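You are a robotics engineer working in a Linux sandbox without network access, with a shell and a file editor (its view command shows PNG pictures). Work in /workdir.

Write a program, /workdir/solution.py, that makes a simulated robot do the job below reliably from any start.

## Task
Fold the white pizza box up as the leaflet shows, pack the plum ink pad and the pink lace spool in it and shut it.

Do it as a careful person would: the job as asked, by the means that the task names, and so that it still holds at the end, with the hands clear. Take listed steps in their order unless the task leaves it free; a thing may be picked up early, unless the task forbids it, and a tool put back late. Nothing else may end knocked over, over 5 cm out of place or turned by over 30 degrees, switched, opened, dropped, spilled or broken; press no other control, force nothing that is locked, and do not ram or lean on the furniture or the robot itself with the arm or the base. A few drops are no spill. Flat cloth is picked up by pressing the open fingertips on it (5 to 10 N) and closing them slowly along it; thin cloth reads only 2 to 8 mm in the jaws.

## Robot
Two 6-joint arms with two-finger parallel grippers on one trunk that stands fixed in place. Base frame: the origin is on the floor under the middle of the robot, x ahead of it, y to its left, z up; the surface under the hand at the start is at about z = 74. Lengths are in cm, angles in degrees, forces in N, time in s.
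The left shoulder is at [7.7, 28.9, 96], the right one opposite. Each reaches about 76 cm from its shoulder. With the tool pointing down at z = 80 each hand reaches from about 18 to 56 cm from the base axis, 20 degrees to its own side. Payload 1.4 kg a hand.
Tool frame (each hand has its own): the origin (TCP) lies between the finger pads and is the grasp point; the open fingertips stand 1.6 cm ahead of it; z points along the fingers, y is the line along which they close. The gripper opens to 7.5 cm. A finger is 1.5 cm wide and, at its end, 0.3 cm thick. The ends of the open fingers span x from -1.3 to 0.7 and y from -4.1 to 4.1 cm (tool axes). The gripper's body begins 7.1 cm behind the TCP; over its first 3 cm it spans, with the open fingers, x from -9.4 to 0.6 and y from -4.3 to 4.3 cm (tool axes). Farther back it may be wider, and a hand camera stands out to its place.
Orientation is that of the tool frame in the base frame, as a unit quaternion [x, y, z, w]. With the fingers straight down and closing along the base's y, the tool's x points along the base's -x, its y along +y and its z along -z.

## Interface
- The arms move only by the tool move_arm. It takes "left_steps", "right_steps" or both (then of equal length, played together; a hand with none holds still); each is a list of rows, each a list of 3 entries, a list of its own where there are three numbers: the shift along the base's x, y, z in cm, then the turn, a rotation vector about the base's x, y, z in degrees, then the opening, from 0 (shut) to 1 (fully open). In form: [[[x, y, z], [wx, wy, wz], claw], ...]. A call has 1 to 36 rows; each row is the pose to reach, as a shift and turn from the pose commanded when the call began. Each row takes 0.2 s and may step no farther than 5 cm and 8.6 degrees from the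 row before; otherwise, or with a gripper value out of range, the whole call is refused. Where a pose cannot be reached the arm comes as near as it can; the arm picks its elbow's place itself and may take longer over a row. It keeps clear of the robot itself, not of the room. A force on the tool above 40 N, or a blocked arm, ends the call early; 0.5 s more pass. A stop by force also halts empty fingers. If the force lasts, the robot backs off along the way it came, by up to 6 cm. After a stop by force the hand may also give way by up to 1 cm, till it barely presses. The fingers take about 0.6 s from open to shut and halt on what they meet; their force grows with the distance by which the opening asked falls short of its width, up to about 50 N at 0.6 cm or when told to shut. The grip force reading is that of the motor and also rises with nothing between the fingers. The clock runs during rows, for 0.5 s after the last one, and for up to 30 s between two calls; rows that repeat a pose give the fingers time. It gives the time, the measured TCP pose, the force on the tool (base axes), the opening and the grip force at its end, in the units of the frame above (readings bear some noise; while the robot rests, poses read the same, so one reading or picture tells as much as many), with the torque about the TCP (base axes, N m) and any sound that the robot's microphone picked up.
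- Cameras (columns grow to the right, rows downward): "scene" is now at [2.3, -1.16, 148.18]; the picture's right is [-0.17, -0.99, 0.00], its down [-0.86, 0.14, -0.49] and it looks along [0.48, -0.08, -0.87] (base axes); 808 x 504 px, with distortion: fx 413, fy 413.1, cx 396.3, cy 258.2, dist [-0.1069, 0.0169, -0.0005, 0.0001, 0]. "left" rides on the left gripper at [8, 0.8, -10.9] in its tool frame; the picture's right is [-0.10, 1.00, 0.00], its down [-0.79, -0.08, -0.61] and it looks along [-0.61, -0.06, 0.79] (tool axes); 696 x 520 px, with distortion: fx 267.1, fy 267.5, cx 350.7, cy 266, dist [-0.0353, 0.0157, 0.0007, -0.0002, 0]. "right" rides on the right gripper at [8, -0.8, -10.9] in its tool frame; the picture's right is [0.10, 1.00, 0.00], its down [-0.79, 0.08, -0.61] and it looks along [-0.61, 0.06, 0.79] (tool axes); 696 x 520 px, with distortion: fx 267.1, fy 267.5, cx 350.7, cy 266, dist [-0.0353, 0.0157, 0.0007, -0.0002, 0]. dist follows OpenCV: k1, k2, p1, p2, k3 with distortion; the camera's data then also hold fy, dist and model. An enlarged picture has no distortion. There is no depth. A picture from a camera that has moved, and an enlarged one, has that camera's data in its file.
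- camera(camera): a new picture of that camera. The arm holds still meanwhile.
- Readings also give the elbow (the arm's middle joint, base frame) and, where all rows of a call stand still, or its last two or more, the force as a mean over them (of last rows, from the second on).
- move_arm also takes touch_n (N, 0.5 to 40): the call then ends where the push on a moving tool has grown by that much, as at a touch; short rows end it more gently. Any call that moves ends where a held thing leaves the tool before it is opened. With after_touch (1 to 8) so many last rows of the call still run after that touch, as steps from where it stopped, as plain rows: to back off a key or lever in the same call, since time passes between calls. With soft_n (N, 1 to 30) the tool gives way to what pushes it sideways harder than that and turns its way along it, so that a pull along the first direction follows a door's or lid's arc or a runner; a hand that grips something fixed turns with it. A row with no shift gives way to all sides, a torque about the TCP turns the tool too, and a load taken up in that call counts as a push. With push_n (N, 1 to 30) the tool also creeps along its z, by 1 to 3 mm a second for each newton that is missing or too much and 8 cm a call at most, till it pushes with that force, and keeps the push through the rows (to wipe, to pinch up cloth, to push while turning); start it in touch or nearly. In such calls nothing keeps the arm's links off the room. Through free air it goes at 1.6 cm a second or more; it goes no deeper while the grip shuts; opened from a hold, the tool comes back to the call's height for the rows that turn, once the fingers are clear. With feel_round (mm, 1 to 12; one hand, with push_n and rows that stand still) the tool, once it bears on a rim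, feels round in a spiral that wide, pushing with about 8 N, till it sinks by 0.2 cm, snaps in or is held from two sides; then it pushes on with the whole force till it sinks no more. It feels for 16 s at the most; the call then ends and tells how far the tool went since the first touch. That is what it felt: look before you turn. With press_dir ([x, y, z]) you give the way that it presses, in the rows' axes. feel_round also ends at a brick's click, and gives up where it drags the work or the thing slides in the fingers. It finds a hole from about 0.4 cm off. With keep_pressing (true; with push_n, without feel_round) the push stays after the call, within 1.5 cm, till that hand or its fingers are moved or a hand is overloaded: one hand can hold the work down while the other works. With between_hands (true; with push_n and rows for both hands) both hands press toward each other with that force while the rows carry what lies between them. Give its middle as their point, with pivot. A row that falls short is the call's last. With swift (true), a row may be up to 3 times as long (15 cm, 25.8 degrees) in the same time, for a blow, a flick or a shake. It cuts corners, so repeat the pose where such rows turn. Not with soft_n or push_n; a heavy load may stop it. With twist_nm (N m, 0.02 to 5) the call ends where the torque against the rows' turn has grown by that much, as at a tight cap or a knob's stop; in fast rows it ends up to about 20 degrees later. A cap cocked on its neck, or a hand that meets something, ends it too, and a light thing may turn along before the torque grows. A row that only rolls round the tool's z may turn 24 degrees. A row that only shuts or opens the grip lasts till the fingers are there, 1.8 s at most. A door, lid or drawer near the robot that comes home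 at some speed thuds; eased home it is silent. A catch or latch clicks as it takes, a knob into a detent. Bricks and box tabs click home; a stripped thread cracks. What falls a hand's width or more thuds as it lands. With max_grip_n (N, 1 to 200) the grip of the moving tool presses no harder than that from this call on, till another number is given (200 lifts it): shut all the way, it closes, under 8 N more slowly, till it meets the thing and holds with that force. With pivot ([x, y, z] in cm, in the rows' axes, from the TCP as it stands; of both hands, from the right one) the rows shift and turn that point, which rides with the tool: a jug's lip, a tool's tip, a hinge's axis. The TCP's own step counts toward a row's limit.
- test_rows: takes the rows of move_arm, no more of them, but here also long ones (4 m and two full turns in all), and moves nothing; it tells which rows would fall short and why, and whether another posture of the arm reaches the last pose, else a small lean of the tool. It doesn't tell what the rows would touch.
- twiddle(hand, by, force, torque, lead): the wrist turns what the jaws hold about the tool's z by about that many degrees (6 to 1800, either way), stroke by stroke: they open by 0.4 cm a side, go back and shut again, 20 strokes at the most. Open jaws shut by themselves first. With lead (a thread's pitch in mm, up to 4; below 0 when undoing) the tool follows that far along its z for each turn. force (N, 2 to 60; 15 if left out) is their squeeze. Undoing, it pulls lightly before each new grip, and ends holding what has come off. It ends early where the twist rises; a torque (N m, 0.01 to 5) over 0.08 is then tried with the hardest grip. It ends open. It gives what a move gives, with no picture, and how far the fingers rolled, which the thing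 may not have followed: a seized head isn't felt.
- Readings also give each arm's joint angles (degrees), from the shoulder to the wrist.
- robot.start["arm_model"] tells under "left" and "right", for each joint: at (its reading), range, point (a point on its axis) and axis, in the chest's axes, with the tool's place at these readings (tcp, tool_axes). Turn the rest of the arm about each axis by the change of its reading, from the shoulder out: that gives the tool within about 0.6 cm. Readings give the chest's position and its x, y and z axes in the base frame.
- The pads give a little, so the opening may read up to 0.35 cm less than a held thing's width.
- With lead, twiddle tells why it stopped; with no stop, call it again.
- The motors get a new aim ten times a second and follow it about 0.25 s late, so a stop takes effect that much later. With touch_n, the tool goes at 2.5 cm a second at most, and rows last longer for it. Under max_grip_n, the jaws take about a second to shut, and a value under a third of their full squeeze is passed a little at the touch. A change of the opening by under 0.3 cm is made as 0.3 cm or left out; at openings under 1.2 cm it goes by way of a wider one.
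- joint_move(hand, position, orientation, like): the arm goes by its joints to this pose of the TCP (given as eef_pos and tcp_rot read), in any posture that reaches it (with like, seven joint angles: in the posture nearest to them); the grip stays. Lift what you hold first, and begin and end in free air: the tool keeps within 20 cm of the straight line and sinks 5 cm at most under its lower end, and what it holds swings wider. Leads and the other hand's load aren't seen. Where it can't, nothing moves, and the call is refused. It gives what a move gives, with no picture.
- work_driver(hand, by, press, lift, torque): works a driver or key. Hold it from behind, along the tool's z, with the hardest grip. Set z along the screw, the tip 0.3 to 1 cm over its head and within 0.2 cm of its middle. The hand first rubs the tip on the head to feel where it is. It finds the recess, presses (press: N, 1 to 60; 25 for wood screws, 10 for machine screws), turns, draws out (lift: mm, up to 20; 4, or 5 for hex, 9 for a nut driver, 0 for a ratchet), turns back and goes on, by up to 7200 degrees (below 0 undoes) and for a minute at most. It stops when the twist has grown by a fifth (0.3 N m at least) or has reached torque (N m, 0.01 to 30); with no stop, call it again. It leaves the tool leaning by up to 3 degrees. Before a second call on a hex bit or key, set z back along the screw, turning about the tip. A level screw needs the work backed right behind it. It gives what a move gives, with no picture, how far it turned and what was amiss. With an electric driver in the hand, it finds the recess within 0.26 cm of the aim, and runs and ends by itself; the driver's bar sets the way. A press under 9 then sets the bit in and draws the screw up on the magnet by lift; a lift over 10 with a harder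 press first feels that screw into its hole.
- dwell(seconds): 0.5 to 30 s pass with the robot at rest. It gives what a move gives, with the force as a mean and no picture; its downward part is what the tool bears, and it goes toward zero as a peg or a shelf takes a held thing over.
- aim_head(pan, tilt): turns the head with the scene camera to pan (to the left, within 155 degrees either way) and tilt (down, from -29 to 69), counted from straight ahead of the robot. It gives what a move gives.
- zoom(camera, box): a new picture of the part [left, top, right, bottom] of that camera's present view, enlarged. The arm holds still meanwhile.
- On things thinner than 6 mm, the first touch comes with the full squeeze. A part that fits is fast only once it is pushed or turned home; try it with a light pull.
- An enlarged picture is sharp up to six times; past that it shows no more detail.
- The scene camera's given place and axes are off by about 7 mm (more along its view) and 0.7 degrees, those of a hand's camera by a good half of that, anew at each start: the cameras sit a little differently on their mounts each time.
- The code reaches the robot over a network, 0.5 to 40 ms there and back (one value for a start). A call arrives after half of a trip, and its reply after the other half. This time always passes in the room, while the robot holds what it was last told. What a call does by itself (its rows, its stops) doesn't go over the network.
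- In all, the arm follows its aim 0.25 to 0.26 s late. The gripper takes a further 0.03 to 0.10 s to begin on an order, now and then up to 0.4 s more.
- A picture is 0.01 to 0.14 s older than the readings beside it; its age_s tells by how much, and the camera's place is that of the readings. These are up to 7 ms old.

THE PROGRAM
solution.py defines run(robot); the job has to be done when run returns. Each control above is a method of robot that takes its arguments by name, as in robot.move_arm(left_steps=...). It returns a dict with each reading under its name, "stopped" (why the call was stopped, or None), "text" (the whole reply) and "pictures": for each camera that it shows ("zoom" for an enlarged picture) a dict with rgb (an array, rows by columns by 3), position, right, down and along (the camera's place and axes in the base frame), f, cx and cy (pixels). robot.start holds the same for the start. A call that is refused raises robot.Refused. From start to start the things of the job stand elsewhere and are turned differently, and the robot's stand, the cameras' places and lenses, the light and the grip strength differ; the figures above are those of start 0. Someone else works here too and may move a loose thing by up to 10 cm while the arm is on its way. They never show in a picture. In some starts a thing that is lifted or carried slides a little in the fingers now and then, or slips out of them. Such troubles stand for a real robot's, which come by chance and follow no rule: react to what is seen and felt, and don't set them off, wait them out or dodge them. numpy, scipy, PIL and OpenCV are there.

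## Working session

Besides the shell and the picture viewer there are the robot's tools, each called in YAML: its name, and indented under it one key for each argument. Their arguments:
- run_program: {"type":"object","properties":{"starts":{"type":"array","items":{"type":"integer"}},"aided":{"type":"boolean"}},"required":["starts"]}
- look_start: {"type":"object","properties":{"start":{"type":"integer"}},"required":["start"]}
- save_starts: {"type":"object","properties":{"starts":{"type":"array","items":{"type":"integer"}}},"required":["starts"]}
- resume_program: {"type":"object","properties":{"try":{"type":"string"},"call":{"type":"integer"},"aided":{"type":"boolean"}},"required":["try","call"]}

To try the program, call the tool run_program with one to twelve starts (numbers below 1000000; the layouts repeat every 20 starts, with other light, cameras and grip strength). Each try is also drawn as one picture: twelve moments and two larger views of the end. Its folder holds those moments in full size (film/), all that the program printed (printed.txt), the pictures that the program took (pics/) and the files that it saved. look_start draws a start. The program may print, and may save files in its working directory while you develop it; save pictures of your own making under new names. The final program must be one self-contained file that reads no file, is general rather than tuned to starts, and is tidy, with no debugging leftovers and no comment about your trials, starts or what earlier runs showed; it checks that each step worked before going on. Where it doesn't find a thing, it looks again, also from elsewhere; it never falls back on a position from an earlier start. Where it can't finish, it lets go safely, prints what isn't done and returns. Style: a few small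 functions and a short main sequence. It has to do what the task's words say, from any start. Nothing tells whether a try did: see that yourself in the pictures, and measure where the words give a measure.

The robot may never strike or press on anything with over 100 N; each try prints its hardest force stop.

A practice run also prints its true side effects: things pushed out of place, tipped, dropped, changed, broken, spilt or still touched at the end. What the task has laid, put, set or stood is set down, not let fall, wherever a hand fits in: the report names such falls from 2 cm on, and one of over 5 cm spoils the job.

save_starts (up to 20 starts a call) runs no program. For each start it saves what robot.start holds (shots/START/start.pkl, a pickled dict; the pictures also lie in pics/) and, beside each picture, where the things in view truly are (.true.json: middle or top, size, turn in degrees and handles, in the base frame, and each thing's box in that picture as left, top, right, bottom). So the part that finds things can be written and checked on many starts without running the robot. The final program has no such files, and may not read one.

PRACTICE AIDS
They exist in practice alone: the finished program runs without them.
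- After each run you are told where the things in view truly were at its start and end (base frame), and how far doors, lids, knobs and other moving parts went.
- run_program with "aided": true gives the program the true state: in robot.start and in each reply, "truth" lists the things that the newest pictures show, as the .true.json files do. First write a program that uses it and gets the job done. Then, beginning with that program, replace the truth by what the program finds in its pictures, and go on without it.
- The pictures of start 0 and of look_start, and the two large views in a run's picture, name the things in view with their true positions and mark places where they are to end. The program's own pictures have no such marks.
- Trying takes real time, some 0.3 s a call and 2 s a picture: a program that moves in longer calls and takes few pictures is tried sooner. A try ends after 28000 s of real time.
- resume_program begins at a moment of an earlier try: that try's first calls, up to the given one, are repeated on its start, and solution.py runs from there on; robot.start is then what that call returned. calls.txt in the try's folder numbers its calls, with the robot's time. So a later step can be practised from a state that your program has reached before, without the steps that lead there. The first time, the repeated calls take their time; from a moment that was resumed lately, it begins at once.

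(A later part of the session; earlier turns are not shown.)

```bash
cd /workdir && cat src/e_folding.py
```

```text
# ---------------------------------------------------------------- the tray

def hold_down(cell, hand, u, v, lean, force, tilt=0, azimuth=90):
    """Pins the blank to the table with the shut fingers."""
    R, depth = attitude(azimuth * SIGN[hand], lean, tilt), 0.1
    cell.go(hand, cell.swing(hand, cell.way((u, v, 9), R)))
    cell.make_sure()
    cell.go(hand, [cell.way((u, v, w), R) for w in (1.2, 0.6, CARD - depth, CARD - depth)])
    for _ in range(4):
        cell.hold = Hold(hand, cell.way((u, v, CARD - depth), R, force=force))
        cell.go(hand, [cell.hold.way], cm=0.4)
        lack = cell.feel(hand, TIP)[1][2] - force[2]
        if abs(lack) < 2.5:
            break
        depth += np.clip(lack / 30, -0.25, 0.25)


def let_go(cell):
    hand, way = cell.hold
    lifted = [way._replace(p=way.p + w * UP, force=np.zeros(3)) for w in (0.1, 1, 9)]
    cell.go(hand, lifted[:2], cm=0.5)
    cell.hold = None
    cell.go(hand, lifted[2:])
    cell.park(hand)


def stop_holding(cell):
    cell.park(OTHER[cell.hold.hand])
    let_go(cell)


def lift_edge(cell, hand, hinge, outward, edge, azimuth, lean, pushes, top):
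    """Presses a finger's pad against a cut edge, which lies so far out from a crease and so high, and swings it up."""
    R, finger = facing(azimuth, lean, 5, outward)
    length, flat = math.hypot(*edge), edge[1] < 1

    def at(angle, out=0.1, up=0.0, push=0.0, down=0.0):
        c, n = cs(angle + math.degrees(math.atan2(edge[1], edge[0])))
        along, across = c * outward + n * UP, c * UP - n * outward
        bending = np.interp(angle, (0, 13, 40), (0, 29, 41)) / length if push else 0
        point = hinge + (length + out) * along + (up - edge[1] + 0.5 * (not flat)) * UP
        return cell.way(point, R, 6, finger, bending * across - push * along - flat * down * UP)

    cell.go(hand, cell.swing(hand, at(0, 0.9, 8)) + [at(0, 0.9, 1)])
    if flat:
        cell.touch(hand, at(0, 0.9))
    cell.go(hand, [at(0, 0.9, 0.5), at(0, 0.8, 0.2), at(0, 0.7, down=4)], cm=0.6)
    cell.go(hand, [at(0, push=newton, down=4) for newton in np.linspace(1, pushes[0], 7)], cm=1)
    cell.go(hand, [at(top * share, push=np.interp(share, (0, 1), pushes)) for share in np.linspace(0, 1, 19) ** 1.3], cm=2)
    cell.wait(3)
    holder, pin = cell.hold
    cell.move({hand: [at(top, 0, push=pushes[1] / 2), at(top, 0), at(top - 15, 0.5), at(top - 25, 2.5, 1), at(top - 25, 2.5, 7)],
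               holder: [pin._replace(force=share * pin.force) for share in (0.9, 0.7, 0.4)]}, cm=2)


def side_hand(s):
    return "left" if s > 0 else "right"


def crease_side(cell, s, attempt):
    """Pins a side and swings the rest of the blank up by its opposite edge, which leaves the side raised a little."""
    hand, (c, n) = side_hand(-s), cs(max(cell.angles[SIDE[-s]], 0))
    hold_down(cell, side_hand(s), 9.7 * s, -4, 36, (-3 * s, 0, -14), tilt=10)
    lift_edge(cell, hand, (8.65 * s, -4, 0), -s * X, (17.3 + 4.8 * c, 4.8 * n), 90 * SIGN[hand], 38, (9.5 + attempt, 8.5 + attempt), 44 + 2 * s)
    stop_holding(cell)
    cell.look(SIDE[-s], **{SIDE[s]: 16})


def beside(cell, s, out, w, opening, push=0.0, tilt=0.0):
    """The inner fingertip of a side's hand, so far out from that side's foot and so high."""
    hand = side_hand(s)
    R, finger = facing(90 * SIGN[hand], 38, tilt, s * X)
    return cell.way((s * (8.9 + out), 0.3 * SIGN[hand], w), R, opening, -finger, (-s * push, 0, 0))


def under_edge(cell, s, angle, out=0.0, up=0.0, push=0.0):
    """The fingertip below a side's edge, as far below as the table lets it at the start."""
    c, n = cs(angle)
    below = min(4.8 * cs(cell.angles[SIDE[s]])[1] - 0.15, 1.6)
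    return beside(cell, s, 4.8 * c + 0.14 * n + 0.3 * below + out, 4.8 * n - below + up, np.interp(angle, (30, 80), (0, 3)), push)


def bend_side(cell, s, attempt):
    """Bends a creased side till a fingertip fits well under it."""
    hand, start, at = side_hand(s), cell.angles[SIDE[s]], partial(under_edge, cell, s)
    hold_down(cell, OTHER[hand], -1.6 * s, 0, 38, (5 * s, 0, -19), tilt=10)
    cell.go(hand, cell.swing(hand, at(start, 0.9, 7)) + [at(start, 0.9, 2.5)])
    cell.go(hand, [at(start, 0.9), at(start, push=3), *(at(angle, push=9.5 + attempt) for angle in np.linspace(start + 4, 62, 8))], cm=1)
    cell.wait(4)
    cell.go(hand, [at(52, push=3), at(38), at(28, 1), at(28, 1, 7)], cm=1)
    stop_holding(cell)
    cell.look(**{SIDE[s]: 50 if s > 0 else 30})


def raise_side(cell, s, attempt):
    """Pushes a side over, well beyond upright, so that it springs back to upright."""
    hand, start, top, at = side_hand(s), cell.angles[SIDE[s]], 153.5 + 2 * attempt, partial(under_edge, cell, s)

    def on_face(angle):
        c, n = np.array(cs(angle - 2)) * (np.interp(angle, (115, 145), (3.2, 3.9)) - 0.15 * attempt)
        return beside(cell, s, c, 0.14 + n, 3, tilt=np.interp(angle, (92, 135), (0, 14)))

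    hold_down(cell, OTHER[hand], -4 * s, 0, 38, (2.5 * s, 0, -19), tilt=10)
    cell.go(hand, cell.swing(hand, beside(cell, s, 5.6, 9, 0)) + [beside(cell, s, 5.6, 2.5, 0)])
    cell.go(hand, [beside(cell, s, 5.5, 0.6, 0), at(start, 0.7), *(at(angle, push=min(1 + (angle - start) / 6, 5)) for angle in np.linspace(start, 90, 9))], cm=1)
    for _ in range(22):    # the arm is too soft to follow the arc blindly
        tip, force = cell.feel(hand, on_face(90).tip)
        u, _, w = (tip - cell.box[0]) @ cell.box[1]
        angle = math.degrees(math.atan2(w - 0.14, s * u - 8.9)) + 2
        if angle > top - 1.5 or np.linalg.norm(force) > 21:
            break
        force = cell.box[1] @ (force @ cell.box[1][:, 0], 0, min(force[2], 0))
        cell.go(hand, [on_face(min(angle + np.interp(angle, (125, 140), (12, 5)), top))._replace(force=force)], cm=0.6)
    cell.wait(8)
    cell.go(hand, [on_face(angle) for angle in np.linspace(top - 12, 90, 5)] + [at(84, 0.8, 0.7), at(84, 0.8, 6)], cm=1.5)
    stop_holding(cell)
    cell.look(**{SIDE[s]: 92, ear_name(s, "left"): -30, ear_name(s, "right"): -30})
    if cell.angles[SIDE[s]] < 66:    # the finger has passed over it, so it may lie lower than it looks
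        cell.angles[SIDE[s]] = 14


def ear_name(s, hand):
    return f"{SIDE[s]} {'front' if hand == 'left' else 'back'} ear"


def fold_ear(cell, s, hand, attempt):
    """Grips an ear from above and twists it in."""
    t, wall, now = SIGN[hand], cell.angles[SIDE[s]], cell.angles[ear_name(s, hand)]
    start, top = max(now, 0 if s > 0 else 22), 153 + attempt
    reach, aside = cs(now - start)    # an ear that stands out backward is drawn in by the closing fingers

    def at(angle, opening=0.0, up=0.0, loose=0.0):
        along, across = (np.array([-s * n, t * c, 0]) for c, n in (cs(angle), cs(angle + 90)))
        azimuth = math.degrees(math.atan2(along[1], along[0]))
        R, out = (attitude(azimuth, 20), 5.1 - 0.5 * loose) if s > 0 else (attitude(azimuth + 180), 3.6 - loose * max(4.6 - 5 * reach, 1.3))
        side = cell.box[0] + cell.box[1] @ (8.65 * s, 7.58 * t, 0), cell.box[1] @ turn(-s * (1.5 + loose * (wall - 91.5)) * Y)
        return way_in(side, (2.4 + up) * UP + out * along + loose * 3 * aside * across, R, opening)

    hold_down(cell, OTHER[hand], 0, -16.5 * t, 30, (0, 0, -8))
    cell.go(hand, cell.swing(hand, at(start, 7, 6, 1)) + [at(start, 7, 0, 1)])
    cell.go(hand, [at(start, 2 + 5 * share, 0, share) for share in (0.9, 0.75, 0.6, 0.4, 0.2, 0, 0)], max_grip_n=200)
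    cell.go(hand, [at(start)] * 2, max_grip_n=20)
    cell.go(hand, [at(angle) for angle in np.linspace(start, top, 19)], deg=8)
    cell.wait(6)
    cell.go(hand, [at(angle) for angle in np.linspace(top, 93, 8)] + [at(93, 2.5)] * 4 + [at(93, 2.5, 6)], deg=8)
    stop_holding(cell)
    cell.look(SIDE[s], **{ear_name(s, hand): 91})


def before_front(cell, v, w, opening, tilt, side, force=(0, 0), u=-1, lean=17):
    """The left hand across the front wall, with its outer (1) or inner (-1) fingertip at v, w."""
    R, outer = facing(180, lean, tilt, Y)
    return cell.way((u, v, w), R, opening, side * outer, (0, *force))


def outside_front(front, r):
    """The point (v, w) on the front wall's outside that lies r from its foot."""
    c, n = cs(front)
    return 7.9 + r * c + CARD / 2 * n, CARD / 2 + r * n - CARD / 2 * c


def lift_front(cell, attempt):
    hold_down(cell, "right", 0, -4.5, 38, (0, 4, -16))
    lift_edge(cell, "left", (0, 13.2, 0), Y, (4.75, 0), 180, 25, (14.5 + attempt, 9 + attempt), 46 + 2 * attempt)
    stop_holding(cell)
    cell.look(inner=20)


def raise_front(cell, attempt):
    """Slides a finger under the lifted edge and on under the front wall, and stands that up."""
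    def at(v, w, tilt=62, force=(0, 0)):
        return before_front(cell, v, w, 6, tilt, 1, force, lean=12)

    def rising(front, share=1.0):
        r, moment = np.interp(front, (8, 35), (6.0, 4.1)), np.interp(front, (0, 13, 40, 90), (0, 25, 35, 40))
        force = share * moment / r * np.array(cs(front + 90 + np.interp(front, (25, 45), (25, 5))))
        return at(*outside_front(front, r), np.interp(front, (25, 80), (62, 45)), force)

    hold_down(cell, "right", -0.5, -1, 36, (0, 5, -17), -24, 140)
    cell.go("left", cell.swing("left", at(20, 8)) + [at(20, 1.7)])
    cell.go("left", [at(20, 0.1, force=(0, -1 - attempt)), at(17, 0.1, force=(-1, -1 - attempt)), at(14.1, 0.1, force=(-2, 0))], cm=1)
    cell.go("left", [rising(front) for front in np.linspace(5, 92, 18)], cm=1)
    cell.wait(7)
    cell.go("left", [rising(80, 0.4), rising(60, 0), rising(40, 0), at(17, 6, 55), at(21, 11, 45)], cm=1.2)
    stop_holding(cell)
    cell.look("inner", front=48)


def roll_front(cell, attempt):
    """One finger backs the front wall, the other sweeps the inner wall over and down, and the palm presses its tabs home."""
    def at(v, w, opening, tilt, force=(0, 0), u=-4.5, part=HEEL):
        R, outer = facing(180, np.interp(tilt, (10, 50), (-25, -5)), tilt, Y)
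        return cell.way((u, v, w), R, opening, outer, (0, *force), part)

    def press(inward, *stops):
        cell.go("left", [at(8.04, w, opening, 0, (-inward, -down), 6.3, PALM) for w, opening, down in stops for _ in range(4)], cm=0.6)

    sweep = ((3.3, 4.7, 62, (-10, -4)), (3.3, 4.5, 45, (-8, -7)), (3.3, 4.1, 30, (-7, -8)), (3.3, 3.7, 15, (-7, -8)),
             (3.2, 3.4, 0, (-7, -8)), (2.7, 3.3, 0, (-7, -8)), (2.2, 3.0, 0, (-7, -8)))
    hold_down(cell, "right", -1.5, -3.5, 36, (0, 4, -15), -24, 140)
    cell.go("left", cell.swing("left", at(22, 8, 4, 56)) + [at(20, 2.2, 4, 62)], max_grip_n=200)
    cell.go("left", [at(15.5, 2.2, 4, 62, (-1, 0)), at(12, 2.9, 4.4, 62, (-4, 0)), at(9.5, 3.3, 4.7, 62, (-6, -1))], cm=0.8)
    for _ in range(4):    # till its creases have softened, the wall shoves the ears in and jams on them
        cell.go("left", [at(8.04, *stop) for stop in sweep for _ in range(2)], cm=0.8, deg=5)
        if cell.miss("left", at(8.04, *sweep[-1])) < 1.4:
            break
        cell.wait(3)
        cell.go("left", [at(8.6, *stop[:3], (-2, 0)) for stop in sweep[-2::-1]], cm=1.2)
    else:
        raise Stopped("the inner wall does not go over")
    press(6, (5.3, 3, 12), (5.15, 2.6, 19), (5.3, 2.6, 5))
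    press(1, (5.3, 2.6, 4))
    let_go(cell)
    for narrowest, hardest in ((0.85, 23), (0.85, 27), (0.7, 30), (0.95, 32), (0.8, 32)):
        with suppress(Stopped):    # a stop by force only ends this press
            press(1, (5.4, 2.2, 1), (5.5, 1.6, 0), (5.5, narrowest, 0), (5.5, narrowest, 0))
            press(1, (5.3, narrowest, 9), (5.15, narrowest, 16), (5.05, narrowest, hardest), (5.05, narrowest, hardest), (5.1, 1.8, hardest))
            if cell.clicks:
                press(1, (5.05, 1.8, 27), (5.05, 1.8, 27), (5.3, 1.8, 6))
        if cell.clicks:
            break
    cell.go("left", [at(8.4, *stop) for stop in ((2.1, 2, 0), (2.2, 3.5, 3), (2.4, 5, 6), (2.8, 6, 10), (4.5, 6, 20), (7, 6, 25), (12, 6, 25))], cm=1.5)
    cell.park("left")
    cell.angles.update(top=85, inner=95, far=90, near=90)
    cell.look(front=90)


def drag(cell, place):
    """Slides the blank over the table under two fingertips, which trail behind the wrists."""
    start = place_of(cell.box)
    x, _, yaw = (start + place) / 2
    spots = {hand: (np.clip(39 - x + v * cs(yaw)[1], -6, 6), v) for hand, v in (("left", 5.5), ("right", -15.5))}

    def spot(hand, place):
        return np.array([*place[:2], 0]) + turn(place[2] * UP) @ (*spots[hand], 0)

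    def at(hand, share, w, pull=0.0, push=0.0):
        shift = spot(hand, place) - spot(hand, start)
        ahead = shift / max(np.linalg.norm(shift), 1.0)
        R = turn(13 * np.cross(UP, ahead)) @ attitude(115 * SIGN[hand], 16)
        return way_in(WORLD, spot(hand, start + share * (place - start)) + w * UP, R, force=pull * ahead - push * UP)

    shortest, longest = sorted(np.linalg.norm(spot(hand, place) - spot(hand, start)) for hand in HANDS)
    if shortest < 0.4 * longest:    # it does not turn about a fingertip that stands still, so this is only the first half of a detour
        place = (start + place) / 2 + [0, 4 if start[1] < 5 else -4, 0]
    cell.move({hand: cell.swing(hand, at(hand, 0, 9)) for hand in HANDS})
    cell.make_sure()
    cell.move({hand: [at(hand, 0, 1)] for hand in HANDS})
    for hand in HANDS:
        cell.touch(hand, at(hand, 0, CARD))
    cell.move({hand: [at(hand, share, CARD, 6.5, 9) for share in (*np.linspace(0, 1, 11), 1)] + [at(hand, 1, CARD, 0, 4)]
               for hand in HANDS}, cm=1.2)
    cell.move({hand: [at(hand, 1, w) for w in (1, 9)] for hand in HANDS})
    cell.park(*HANDS)
    cell.box = box_at(*place)
    cell.look()


# ---------------------------------------------------------------- the lid

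def on_wall(cell, opening=0.0, up=0.0, box=None):
    """The left hand astride the front wall or, till that is locked, astride the near side."""
    if not cell.clicks:
        R = turn((cell.angles["near"] - 90) * Y)
        return way_in(box or cell.box, (2.6 + up) * R[:, 2] - 8.65 * X, R @ attitude(90, 10), opening)
    depth = 1.3 if len(cell.items) == 2 else 2.4    # clear of what is packed
    return way_in(box or cell.box, (-1, 7.56, depth + up), attitude(180, 10), opening)


def pinch_wall(cell):
    if not cell.pinch:
        cell.go("left", cell.swing("left", on_wall(cell, 4, 8)))
        cell.make_sure()
        cell.go("left", [on_wall(cell, 4)] + [on_wall(cell)] * 5, max_grip_n=200)
        if cell.clicks:
            cell.check_grip("left", "front wall", 0.95, 0.55)
    cell.pinch = on_wall(cell)
    cell.go("left", [cell.pinch])


def release_wall(cell):
    if cell.pinch:
        loose, cell.pinch = cell.pinch._replace(opening=3), None
        cell.go("left", [loose] * 3 + [loose._replace(p=loose.p + 8 * UP)])
        cell.park("left")
        cell.look()


def carry(cell, place):
    """Takes the box to a place by one of its walls, or drags it there till the near side stands."""
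    if cell.angles["near"] < 75:
        return drag(cell, place)
    pinch_wall(cell)
    cell.go("left", [on_wall(cell, box=box_at(*stop)) for stop in np.linspace(place_of(cell.box), place, 6)[1:]], cm=1.5, deg=4)
    cell.box = box_at(*place)
    cell.pinch = on_wall(cell)
    if not cell.clicks or cell.look("back", "lid") > 1.5:
        release_wall(cell)


def behind(cell, v, w, tilt, opening=0.0, force=(0, 0), side=1):
    """The right hand lying flat behind the box, with its lower fingertip at v, w."""
    R, lower = facing(180, 12, tilt, -Y)
    return cell.way((0, v, w), R, opening, side * lower, (0, *force))


def outside_lid(back, lid, r, out):
    """The point (v, w) that lies r along the lid and out beyond its middle layer, and the lid's normal."""
    (cb, nb), (c, n) = cs(back), cs(back + lid)
    return np.array([-7.9 - 4.8 * cb - r * c - out * n, 0.14 + 4.8 * nb + r * n - out * c]), np.array([n, c])


def raise_back(cell, attempt):
    """Tips the tray forward to get the right hand under the lid, and pushes the back wall upright."""
    def tipped(angle):
        R, edge = turn(-angle * X), np.array([0, 8.04, 0])
        return on_wall(cell, box=(cell.box[0] + cell.box[1] @ (edge - R @ edge), cell.box[1] @ R))

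    def on_lid(back, lid, r, tilt=72, out=0.0, push=0.0, slide=0.0):
        point, normal = outside_lid(back, lid, r, 0.3 + out)
        return behind(cell, *point, tilt, force=push * normal + slide * normal[::-1] * [-1, 1])

    end = 16 if cell.angles["flap"] < 20 else 12.5
    pinch_wall(cell)
    cell.go("left", [tipped(angle) for angle in (5, 10, 15)], deg=3)
    cell.go("right", cell.swing("right", behind(cell, -38, 14, 65)) + [behind(cell, -36, 6.5, 72), behind(cell, -27.5, 6.5, 72)])
    cell.move({"left": [tipped(angle) for angle in (12, 8, 4, 0)], "right": [on_lid(12, 12, end), on_lid(15, 15, end)]}, cm=1.5, deg=3)
    cell.go("right", [on_lid(25, 20, end, push=1.5), on_lid(35, 25, end, push=1.5)], cm=2)
    cell.go("right", [on_lid(back, 25, r, push=30 / (r + 4.5), slide=-1) for back, r in ((45, 10), (50, 7), (55, 4))], cm=2)
    cell.go("right", [on_lid(back, 25, 3.5, 65, push=4.5) for back in (64, 73, 82, 91)], cm=1)
    cell.wait(7)
    cell.go("right", [on_lid(back, 20, 3.5, 70) for back in (80, 65, 50)]
            + [on_lid(45, 20, 3.5, 70, 3), behind(cell, -32, 9, 65), cell.way((0, -34, 20), attitude(200, 20))], cm=2)
    cell.park("right")
    cell.look(back=43, lid=3)


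def astride(cell, panel, angles, point, heading, flip, opening):
    """Fingers on both faces of a panel; the point and the fingers' heading are those on the flat blank."""
    R, t = folded({**cell.angles, **angles})[panel]
    along = np.array([*cs(heading), 0])
    return cell.way(R @ (*point, 0) + t, R @ np.column_stack([np.cross(flip * UP, along), flip * UP, along]), opening)


def fold_wing(cell, s, attempt):
    """Grips a wing from the lid's end and twists it in."""
    wing, back, lid = SIDE[s] + " wing", cell.angles["back"], cell.angles["lid"]
    start, r, heading = max(15, cell.angles[wing]), 2.9, 90 + 16 * s
    top = 156 if start < 60 else 160
    rest = 0.66 * (top - 14)

    def at(angle, opening=0.0, out=0.0, loose=0.0, share=1.0):
        now = {"lid": lid + share * (60 - back - lid), wing: angle}
        way = astride(cell, wing, now, (s * (8.2 + r), -24.2) - out * np.array(cs(heading)), heading, s, opening)
        slack = r * (cs(angle)[1] - cs(cell.angles[wing])[1])
        return way._replace(p=way.p - loose * slack * cell.box[1] @ folded(cell.angles)["lid"][0][:, 2])

    pinch_wall(cell)
    cell.go("right", cell.swing("right", at(start, 7, 7, 1, 0)) + [at(start, 7, 0, 1, 0)])
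    cell.go("right", [at(start, 7 * share, 0, share, 0) for share in (1, 0.75, 0.5, 0.25, 0, 0, 0)], max_grip_n=200)
    cell.go("right", [at(start + share * (top - start), share=share) for share in np.linspace(0, 1, 20)], deg=8)
    cell.wait(11)
    cell.go("right", [at(angle) for angle in np.linspace(top, rest, 9)] + [at(rest, 2.5)] * 4 + [at(rest, 2.5, 5.5)], deg=8)
    cell.park("right")
    cell.look("back", "lid", **{wing: 90})


def fold_flap(cell, attempt):
    """Bends the flap just so far that it stays springy: it holds the lid shut by pressing on the front wall."""
    start, top = np.array([cell.angles[name] for name in ("back", "lid", "flap")]), 105 + 5 * attempt
    bent, rest = np.array([40, 0, top]), np.array([start[0], 5, 0.66 * (top - 14)])

    def at(angles, opening=0.0, out=0.0):
        return astride(cell, "flap", dict(zip(("back", "lid", "flap"), angles)), (1, -29.1 - out), 58, 1, opening)

    pinch_wall(cell)
    cell.go("right", cell.swing("right", at(start, 6, 4.5)) + [at(start, 6)] + [at(start)] * 5, max_grip_n=200)
    cell.go("right", [at(angles) for angles in np.linspace(start, bent, 19)], cm=2)
    cell.wait(7)
    cell.go("right", [at(angles) for angles in np.linspace(bent, rest, 9)] + [at(rest, 4)] * 4 + [at(rest, 4, 9)], cm=2)
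    cell.park("right")
    cell.look("back", "lid", flap=60)


def shut(cell, attempt):
    """The right hand swings back wall and lid over; the left backs the tray, then tucks the flap in."""
    def backing(push=0.0, v=8.04, w=4.3, opening=1.0):
        return before_front(cell, v, w, opening, 65, 1, (-push, 0), 0, 12)

    def swinging(lid, push, down, back=90, out=0.0):
        """The upper fingertip on the lid and, where it can reach it, the lower one on the back wall."""
        (cb, nb), (c, n) = cs(back), cs(lid)
        tilt = math.degrees(math.acos(-(0.14 - 0.14 * c + 1.14 * n) / OPEN)) - lid + 90 - back
        lower = np.array([-7.9 - 3.66 * cb - 0.14 * nb, 0.14 + 3.66 * nb - 0.14 * cb])
        hinge, normal = outside_lid(back, lid, 0, 0.3)
        behind_wall = (lower + OPEN * np.array(cs(72)) - hinge) @ normal / normal[0] if tilt > 72 else 0
        return behind(cell, lower[0] - behind_wall - out, lower[1], min(tilt, 72), OPEN, (push, -down))

    def tucking(lid, flap, out=0.0, push=0.0):
        R, t = folded({"back": 90, "lid": lid, "flap": flap})["flap"]
        _, v, w = R @ (0, -np.interp(flap, (60, 107), (30.1, 30.4)), -0.2) + t
        return backing(push, v + out, max(w, 5.5), 0)

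    def give_up(why, lid, **angles):
        cell.move({"left": [backing(v=11, w=9), before_front(cell, 14, 12, 1, 40, 1)],
                   "right": [swinging(lid, 0, 0), swinging(lid / 2, 0, 0), swinging(lid / 2, 0, 0, 50, 1), behind(cell, -32, 6, 72, OPEN)]}, cm=1.5)
        cell.angles.update(back=50, lid=0.7 * lid, **angles)
        raise Stopped(why)

    release_wall(cell)
    back, lid, flap = min(cell.angles["back"], 80), np.clip(cell.angles["lid"], 2, 55), min(cell.angles["flap"], 65)
    cell.go("left", cell.swing("left", before_front(cell, 12, 9, 1, 40, 1, u=0, lean=12)))
    cell.make_sure()
    cell.go("right", cell.swing("right", behind(cell, -34, 12, 60, OPEN)))
    cell.move({"left": [backing(v=10, w=3.5), backing(v=8.2)],
               "right": [behind(cell, -32, 5, 72, OPEN), behind(cell, -25, 2.8, 72, OPEN), swinging(lid, 0, 0, back, 1)]}, cm=2)
    shares = np.linspace(0, 1, 7)
    cell.move({"left": [backing(2.5 * share) for share in shares],
               "right": [swinging(max(lid, 13 * share), 2.5 * share, 1.2 * share, back + share * (90 - back)) for share in shares]})
    cell.go("right", [swinging(angle, 3, 2.5) for angle in np.linspace(max(lid, 18), 56, 9)], cm=0.5, deg=4)
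    if np.linalg.norm(cell.feel("right", TIP)[1]) > 15:
        give_up("a wing has caught on its side wall", 35, **{side + " wing": 80 for side in SIDE.values()})
    cell.go("right", [swinging(angle, 3, 2.5) for angle in (60, 65)], cm=0.5, deg=4)
    cell.move({"left": [backing(2), backing(), backing(v=9, opening=0), backing(v=11, w=6, opening=0), tucking(65, flap, 3.5), tucking(65, flap, 1)],
               "right": [swinging(65, 2, 3), swinging(65, 0, 3)]}, cm=1.2)
    cell.move({"left": [tucking(65, flap + (107 - flap) * share, push=5 * share) for share in shares],
               "right": [swinging(65, 5 * share, 2) for share in shares]})
    lids = (68, 71, 74, 76, 78, 79, 79)
    cell.move({"left": [tucking(angle, 107, push=5) for angle in lids], "right": [swinging(angle + (angle - 65) / 7, 5, 5) for angle in lids]})
    if cell.miss("left", tucking(79, 107)) > 1.5 or np.linalg.norm(cell.feel("right", TIP)[1]) > 19:
        give_up("the flap has caught on the front wall", 62)
    cell.move({"left": [backing(2, 6.9, 5.6, 0), backing(0, 7.6, 5.8, 0), backing(0, 10, 6.5, 0), before_front(cell, 14, 12, 1, 40, 1)],
               "right": [swinging(81, 1, 5), swinging(81, -1, 6), swinging(81, 0, 6)]}, cm=1.5)
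    cell.go("right", [swinging(angle, 1, down) for angle, down in ((83, 7), (86, 8), (89, 10), (92, 12), (92, 14))], cm=0.5, deg=4)
    cell.wait(8)
    cell.go("right", [behind(cell, -8.2, 3.8, 8, OPEN, (0, -8)), behind(cell, -8.5, 4.2, 8, OPEN), behind(cell, -9.3, 5, 8, OPEN),
                      behind(cell, -22, 16, 30, OPEN)], cm=1)
    cell.park(*HANDS)
    cell.wait(5)
    cell.look(back=88, lid=94, flap=85)
    if cell.angles["back"] < 70:    # it has sprung open, and was looked for too far from where it is
        cell.look(back=52, lid=54, flap=55)
```

```bash
cd /workdir && cat src/f_packing.py src/g_main.py
```

```text
# ---------------------------------------------------------------- the items

SPOTS = {PAD.name: (2.6, 2.1), SPOOL.name: (-2.6, -3.8)}
LANE = ((-16.5, -32.0), (-16.0, -5.0))     # the way past the lid
GRIP_HEIGHT = 0.4


def top_of(item, place):
    return item.rim @ turn(place[2] * UP).T + [*place[:2], TABLE + item.height]


def in_box_frame(cell, points):
    return (points - cell.box[0]) @ cell.box[1]


def is_packed(cell, item, place):
    """Whether the item lies in the tray, clear of where the wings and the flap come down."""
    u, v, _ = in_box_frame(cell, top_of(item, place)).T
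    return abs(u).max() < 7.4 and v.min() > -8.2 and v.max() < 6.2


def hand_view(cell, hand):
    cam = Camera(cell.call("camera", camera=hand)["pictures"][hand])
    return cell.model[hand].camera(cam, cell.read(hand))


def views(cell, item):
    """Pictures of the item's side of the table, then of the rest of it, then from the hands."""
    s = SIGN[item.hand]
    for sides in ((12 * s, 52 * s), (-22, 22), (-12 * s, -52 * s)):
        yield cell.picture(np.array([(x, y, TABLE) for x in (22, 62) for y in sides]))
    for hand, way in (("left", cell.way((0, 4, 15), attitude(90, 10), OPEN)),
                      (item.hand, way_in(WORLD, (36, 38 * s, 17), attitude(180, 10), OPEN))):
        cell.go(hand, cell.swing(hand, way) + [way])
        view = hand_view(cell, hand)
        cell.park(hand)
        yield view


def locate(cell, item):
    """Finds an item, and notes it as something to keep clear of unless it lies in the tray."""
    cell.items.pop(item.name, None)
    for view in views(cell, item):
        place = find_item(view, item)
        if place is not None:
            if abs(in_box_frame(cell, top_of(item, place).mean(0))).max() > 8.6:
                cell.items[item.name] = (item, place)
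            return place
    raise Stopped(f"the {item.name} is not in sight")


def in_the_way(cell):
    """Points on what stands up from the table: the box's walls, its lid and the loose items."""
    points = np.vstack([skin_of(cell.box, cell.angles), *(top_of(*known) for known in cell.items.values())])
    return np.vstack([points[points[:, 2] > TABLE + 0.7], np.zeros(3)])


def room_among(things, hand, postures, opening):
    return gap_between(spheres(hand, postures, opening), (things, 0))


def over(R, place, w, opening=0.0):
    """The pads' middle over this place, the fingertips w above the table."""
    return way_in(WORLD, np.array([*place[:2], w]) + 0.9 * R[:, 0], R, opening)


def attitude_for(cell, item, place, opening):
    """An upright attitude in which the hand has room to come down on the item at this place."""
    def room(R):
        told = joints(hand, *cell.model[hand].order(over(R, place, 1)))
        descent = [joints(hand, *over(R, place, w)[:2]) for w in (GRIP_HEIGHT, 2.5, 5, 8)]
        return min(within_limits(told).min() / 24, room_among(things, hand, descent, opening), 0.5)

    hand, things = item.hand, in_the_way(cell)
    own, turns = ((place[2] + 90) % 180 - 90, (90, 270)) if item is PAD else (0, (90, 120, 150, 60, 180, 30))
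    return max((attitude(own + SIGN[hand] * more, 0, tilt) for tilt in (0, 5, -5, 10, -10) for more in turns), key=room)


def way_up(cell, hand, way):
    """Way points up from this one to where the hand can swing past the box to its parking place."""
    things, rest, ways = in_the_way(cell), joints(hand, *parked(hand)[:2]), []
    for up in (7, 10, 13, 16, 20):
        ways.append(cell.in_reach(hand, way._replace(p=way.p + up * UP)))
        if room_among(things, hand, np.linspace(joints(hand, *ways[-1][:2]), rest, 16), way.opening) > 2:
            break
    return ways


def pick(cell, item):
    """Grips an item, after a close look at it. Returns its place and the hand's attitude."""
    hand, place = item.hand, locate(cell, item)
    cell.items.pop(item.name, None)
    for _ in range(4):
        R = attitude_for(cell, item, place, OPEN)
        down = way_up(cell, hand, over(R, place, 1, OPEN))[::-1]
        cell.go(hand, cell.swing(hand, down[0]) + down + [over(R, place, 5.3, OPEN)] * 2)
        before, place = place, find_item(hand_view(cell, hand), item, place)
        if place is None:
            raise Stopped(f"the {item.name} is gone")
        if math.dist(place[:2], before[:2]) < 1.5:
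            break
    if item is PAD:
        R = turn(((place[2] - before[2] + 90) % 180 - 90) * UP) @ R
    cell.go(hand, [over(R, place, w, OPEN) for w in (3.5, GRIP_HEIGHT, GRIP_HEIGHT)], cm=1)
    cell.go(hand, [over(R, place, GRIP_HEIGHT)] * 7, max_grip_n=14)
    cell.check_grip(hand, item.name, item.width)
    return place, R


def low_route(cell, item, stops, first, last):
    """Way points along these stops, just high enough to clear what is in the way; the hand turns from first to last."""
    hand, things, ways = item.hand, in_the_way(cell), []
    places = np.vstack([np.linspace(a, b, int(math.dist(a, b) / 1.5) + 2) for a, b in zip(stops, stops[1:])])
    rolls = np.linspace(*(joints(hand, *over(R, place, 1)[:2])[5] for R, place in ((first, stops[0]), (last, stops[-1]))), len(places))
    for place, roll in zip(places, rolls):
        R = links(hand, np.r_[joints(hand, *over(first, place, 1)[:2])[:5], roll]).R
        below = things[np.linalg.norm(things[:, :2] - place, axis=1) < item.rim.max() + 2.8, 2] - TABLE
        w = below.max(initial=np.interp(place[0], (26, 30), (4.8, 2))) + 1.3 + GRIP_HEIGHT    # higher near the trunk
        while w < 20 and room_among(things, hand, [joints(hand, *over(R, place, w)[:2])], item.width) < 1.2:
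            w += 1
        ways.append(over(R, place, w))
    return ways + [over(last, stops[-1], w)]


def bring(cell, item, start, R, stops, end, level):
    """Carries the item that is held from start by the stops to end, and sets it down there."""
    hand, opening, cell.in_hand = item.hand, item.width + 1.3, item
    last = over(attitude_for(cell, item, end, opening), end, GRIP_HEIGHT + level)
    cell.go(hand, low_route(cell, item, [start[:2], *stops, end[:2]], R, last.R), cm=2)
    cell.check_grip(hand, item.name, item.width)
    cell.go(hand, [last._replace(p=last.p + 0.8 * UP)], cm=1.5)
    cell.check_grip(hand, item.name, item.width)
    cell.go(hand, [last._replace(force=-3 * UP)] * 2, cm=0.4)
    loose, cell.in_hand = last._replace(opening=opening), None
    cell.go(hand, [loose] * 4 + way_up(cell, hand, loose), cm=2)
    cell.park(hand)


def put_aside(cell, item):
    """Moves an item that lies where the blank is to be folded to a bare spot beside that."""
    start, R = pick(cell, item)
    x, y = GRID[..., 0], SIGN[item.hand] * GRID[..., 1]
    merit = np.minimum(cell.bare, 6) - 0.03 * abs(x - start[0]) - abs(y - item.keep_off - 6) / 4
    merit[(x > 52) | (x < max(cell.table_edge + 4, 28))] -= 9
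    bring(cell, item, start, R, [], np.array([*GRID[np.unravel_index(merit.argmax(), merit.shape)][:2], 0]), 0)


def try_packing(cell):
    """The poses that packing passes through; the weight of the item keeps them over the table."""
    for item in (PAD, SPOOL):
        stops = [(*stop, 6) for stop in LANE if item is SPOOL] + [(*SPOTS[item.name], 1)]
        cell.go(item.hand, [cell.way(stop, attitude(90 * SIGN[item.hand]), OPEN, force=-1.5 * UP) for stop in stops])
        cell.park(item.hand)


def pack(cell, item):
    cell.in_hand = None
    start, R = pick(cell, item)
    u, v, _ = in_box_frame(cell, top_of(item, start).mean(0))
    stops = [*(LANE[int(u < -12):] if v < -9 else ()), SPOTS[item.name]]
    *stops, end = ((cell.box[0] + cell.box[1] @ (*stop, 0))[:2] for stop in stops)
    bring(cell, item, start, R, stops, np.array([*end, place_of(cell.box)[2]]), CARD)


# ---------------------------------------------------------------- the job

Step = namedtuple("Step", "what act limits clicks", defaults=[0])


def tray_stages():
    """Steps in groups; within a group, a step that fails may call for an earlier one again."""
    for s in (-1, 1):
        yield [Step(f"crease the {SIDE[s]} side", partial(crease_side, s=s), {SIDE[s]: (7.5 + 1.5 * s, 125)})]
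    for s, side in SIDE.items():
        yield [Step(f"bend the {side} side", partial(bend_side, s=s), {side: (22, 125)}),
               Step(f"stand the {side} side up", partial(raise_side, s=s), {side: (89.3, 105)})]
    for hand in HANDS:
        for s in SIDE:
            yield [Step(f"fold the {ear_name(s, hand)} in", partial(fold_ear, s=s, hand=hand), {ear_name(s, hand): (74, 110)})]
    yield [Step("lift the front", lift_front, {"front+inner": (8, 250)}),
           Step("raise the front wall", raise_front, {"front": (25, 125), "front+front+inner": (76, 400)}),
           Step("lock the inner wall", roll_front, {"front": (84, 96)}, clicks=1)]


WING_STEPS = [Step(f"fold the {SIDE[s]} wing in", partial(fold_wing, s=s), {SIDE[s] + " wing": (83, 110)}) for s in (-1, 1)]
LID_STEPS = [Step("raise the back wall", raise_back, {"back": (20, 100), "back+lid": (30, 200)}), *WING_STEPS,
             Step("fold the flap in", fold_flap, {"flap": (50, 125)})]
SHUT = Step("shut the lid", shut, {"back": (78, 100), "back+lid": (175, 200)})


def back_off(cell, hand, aside):
    """Eases the hand, opens it a little and draws it back, so far aside from the other hand."""
    p, R = cell.model[hand].tool(joints(hand, *cell.read(hand)))
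    here = Way(p + 0.2 * UP + aside * unit((p - cell.read(OTHER[hand])[0]) * [1, 1, 0]), R, cell.width(hand), TIP, np.zeros(3))
    loose = here._replace(opening=min(here.opening + 2, OPEN))
    back = cell.in_reach(hand, loose._replace(p=here.p - 7 * R[:, 2] + UP))
    raised = Way(*links(hand, joints(hand, *back[:2]) - [0, 14, 0, 0, 0, 0])[:2], *loose[2:])
    if math.dist(p, parked(hand).p) > 5:
        cell.go(hand, [here, loose, loose, loose, back] + [raised] * int(back.p[2] < TABLE + 17), cm=2)


def withdraw(cell):
    """Lets go of whatever the hands hold and takes them away, last the one that holds the box."""
    holder = cell.hold.hand if cell.hold else "left"
    for hand in (OTHER[holder], holder):
        for aside in (0, 3):
            with suppress(Stopped):
                back_off(cell, hand, aside)
            with suppress(Stopped):
                cell.park(hand)
                break
    cell.hold = cell.pinch = None


def is_done(cell, step):
    return cell.clicks >= step.clicks and all(low <= sum(cell.angles[name] for name in names.split("+")) <= high
                                              for names, (low, high) in step.limits.items())


def make_room(cell, act, **options):
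    """Brings the box to where the arms have room for an act."""
    for _ in range(4):
        place = Rehearsal(cell, act, **options).best_place()
        if abs((place - place_of(cell.box)) * [1, 1, 0.4]).max() < 1:
            return
        carry(cell, place)


def try_step(cell, step, attempt, refusals):
    """Makes one attempt at a step; returns why it was stopped, if it was."""
    act = partial(step.act, attempt=attempt)
    try:
        make_room(cell, act, refusals=refusals)
        act(cell)
        return ""
    except Stopped as why:
        withdraw(cell)
        with suppress(Stopped):
            cell.look(*dict.fromkeys("+".join(step.limits).split("+")))
        return str(why)


def achieve(cell, steps):
    """Works toward the last of these steps, always at the first one that is not seen to be done."""
    attempts, refusals = Counter(), ""
    while not is_done(cell, steps[-1]):
        step = next(step for step in steps if not is_done(cell, step))
        if attempts[step.what] == 5:
            raise Unfinished(step.what)
        refusals += try_step(cell, step, min(attempts[step.what], 3), refusals)
        attempts[step.what] += 1


def persist(cell, what, attempt):
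    """Repeats an attempt till it says that it has worked."""
    for _ in range(5):
        try:
            if attempt():
                return
        except Stopped:
            withdraw(cell)
    raise Unfinished(what)


def clear_away(cell, item):
    if SIGN[item.hand] * locate(cell, item)[1] > item.keep_off:
        return True
    put_aside(cell, item)
    return False


def stow(cell, item):
    if not cell.pinch:
        cell.look("back", "lid")
        if is_packed(cell, item, locate(cell, item)) and cell.in_hand is not item:    # what slipped in is set down anew
            return True
    make_room(cell, try_packing, berth=8)
    release_wall(cell)
    pack(cell, item)
    return False


def prepare(cell):
    persist(cell, "find the flat box", partial(survey, cell))
    for hand in HANDS:
        persist(cell, f"measure the {hand} arm", partial(calibrate, cell, hand))
    for item in (PAD, SPOOL):
        persist(cell, f"move the {item.name} out of the way", partial(clear_away, cell, item))


def do_job(cell):
    for steps in (*tray_stages(), LID_STEPS):
        achieve(cell, steps)
    for item in (PAD, SPOOL, PAD):    # packing the second may have upset the first
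        persist(cell, f"pack the {item.name}", partial(stow, cell, item))
    achieve(cell, [*WING_STEPS, SHUT])


def run(robot):
    cell = Cell(robot)
    try:
        prepare(cell)
        do_job(cell)
    except Unfinished as step:
        withdraw(cell)
        print(f"Not done: {step}, and what comes after it.")
```

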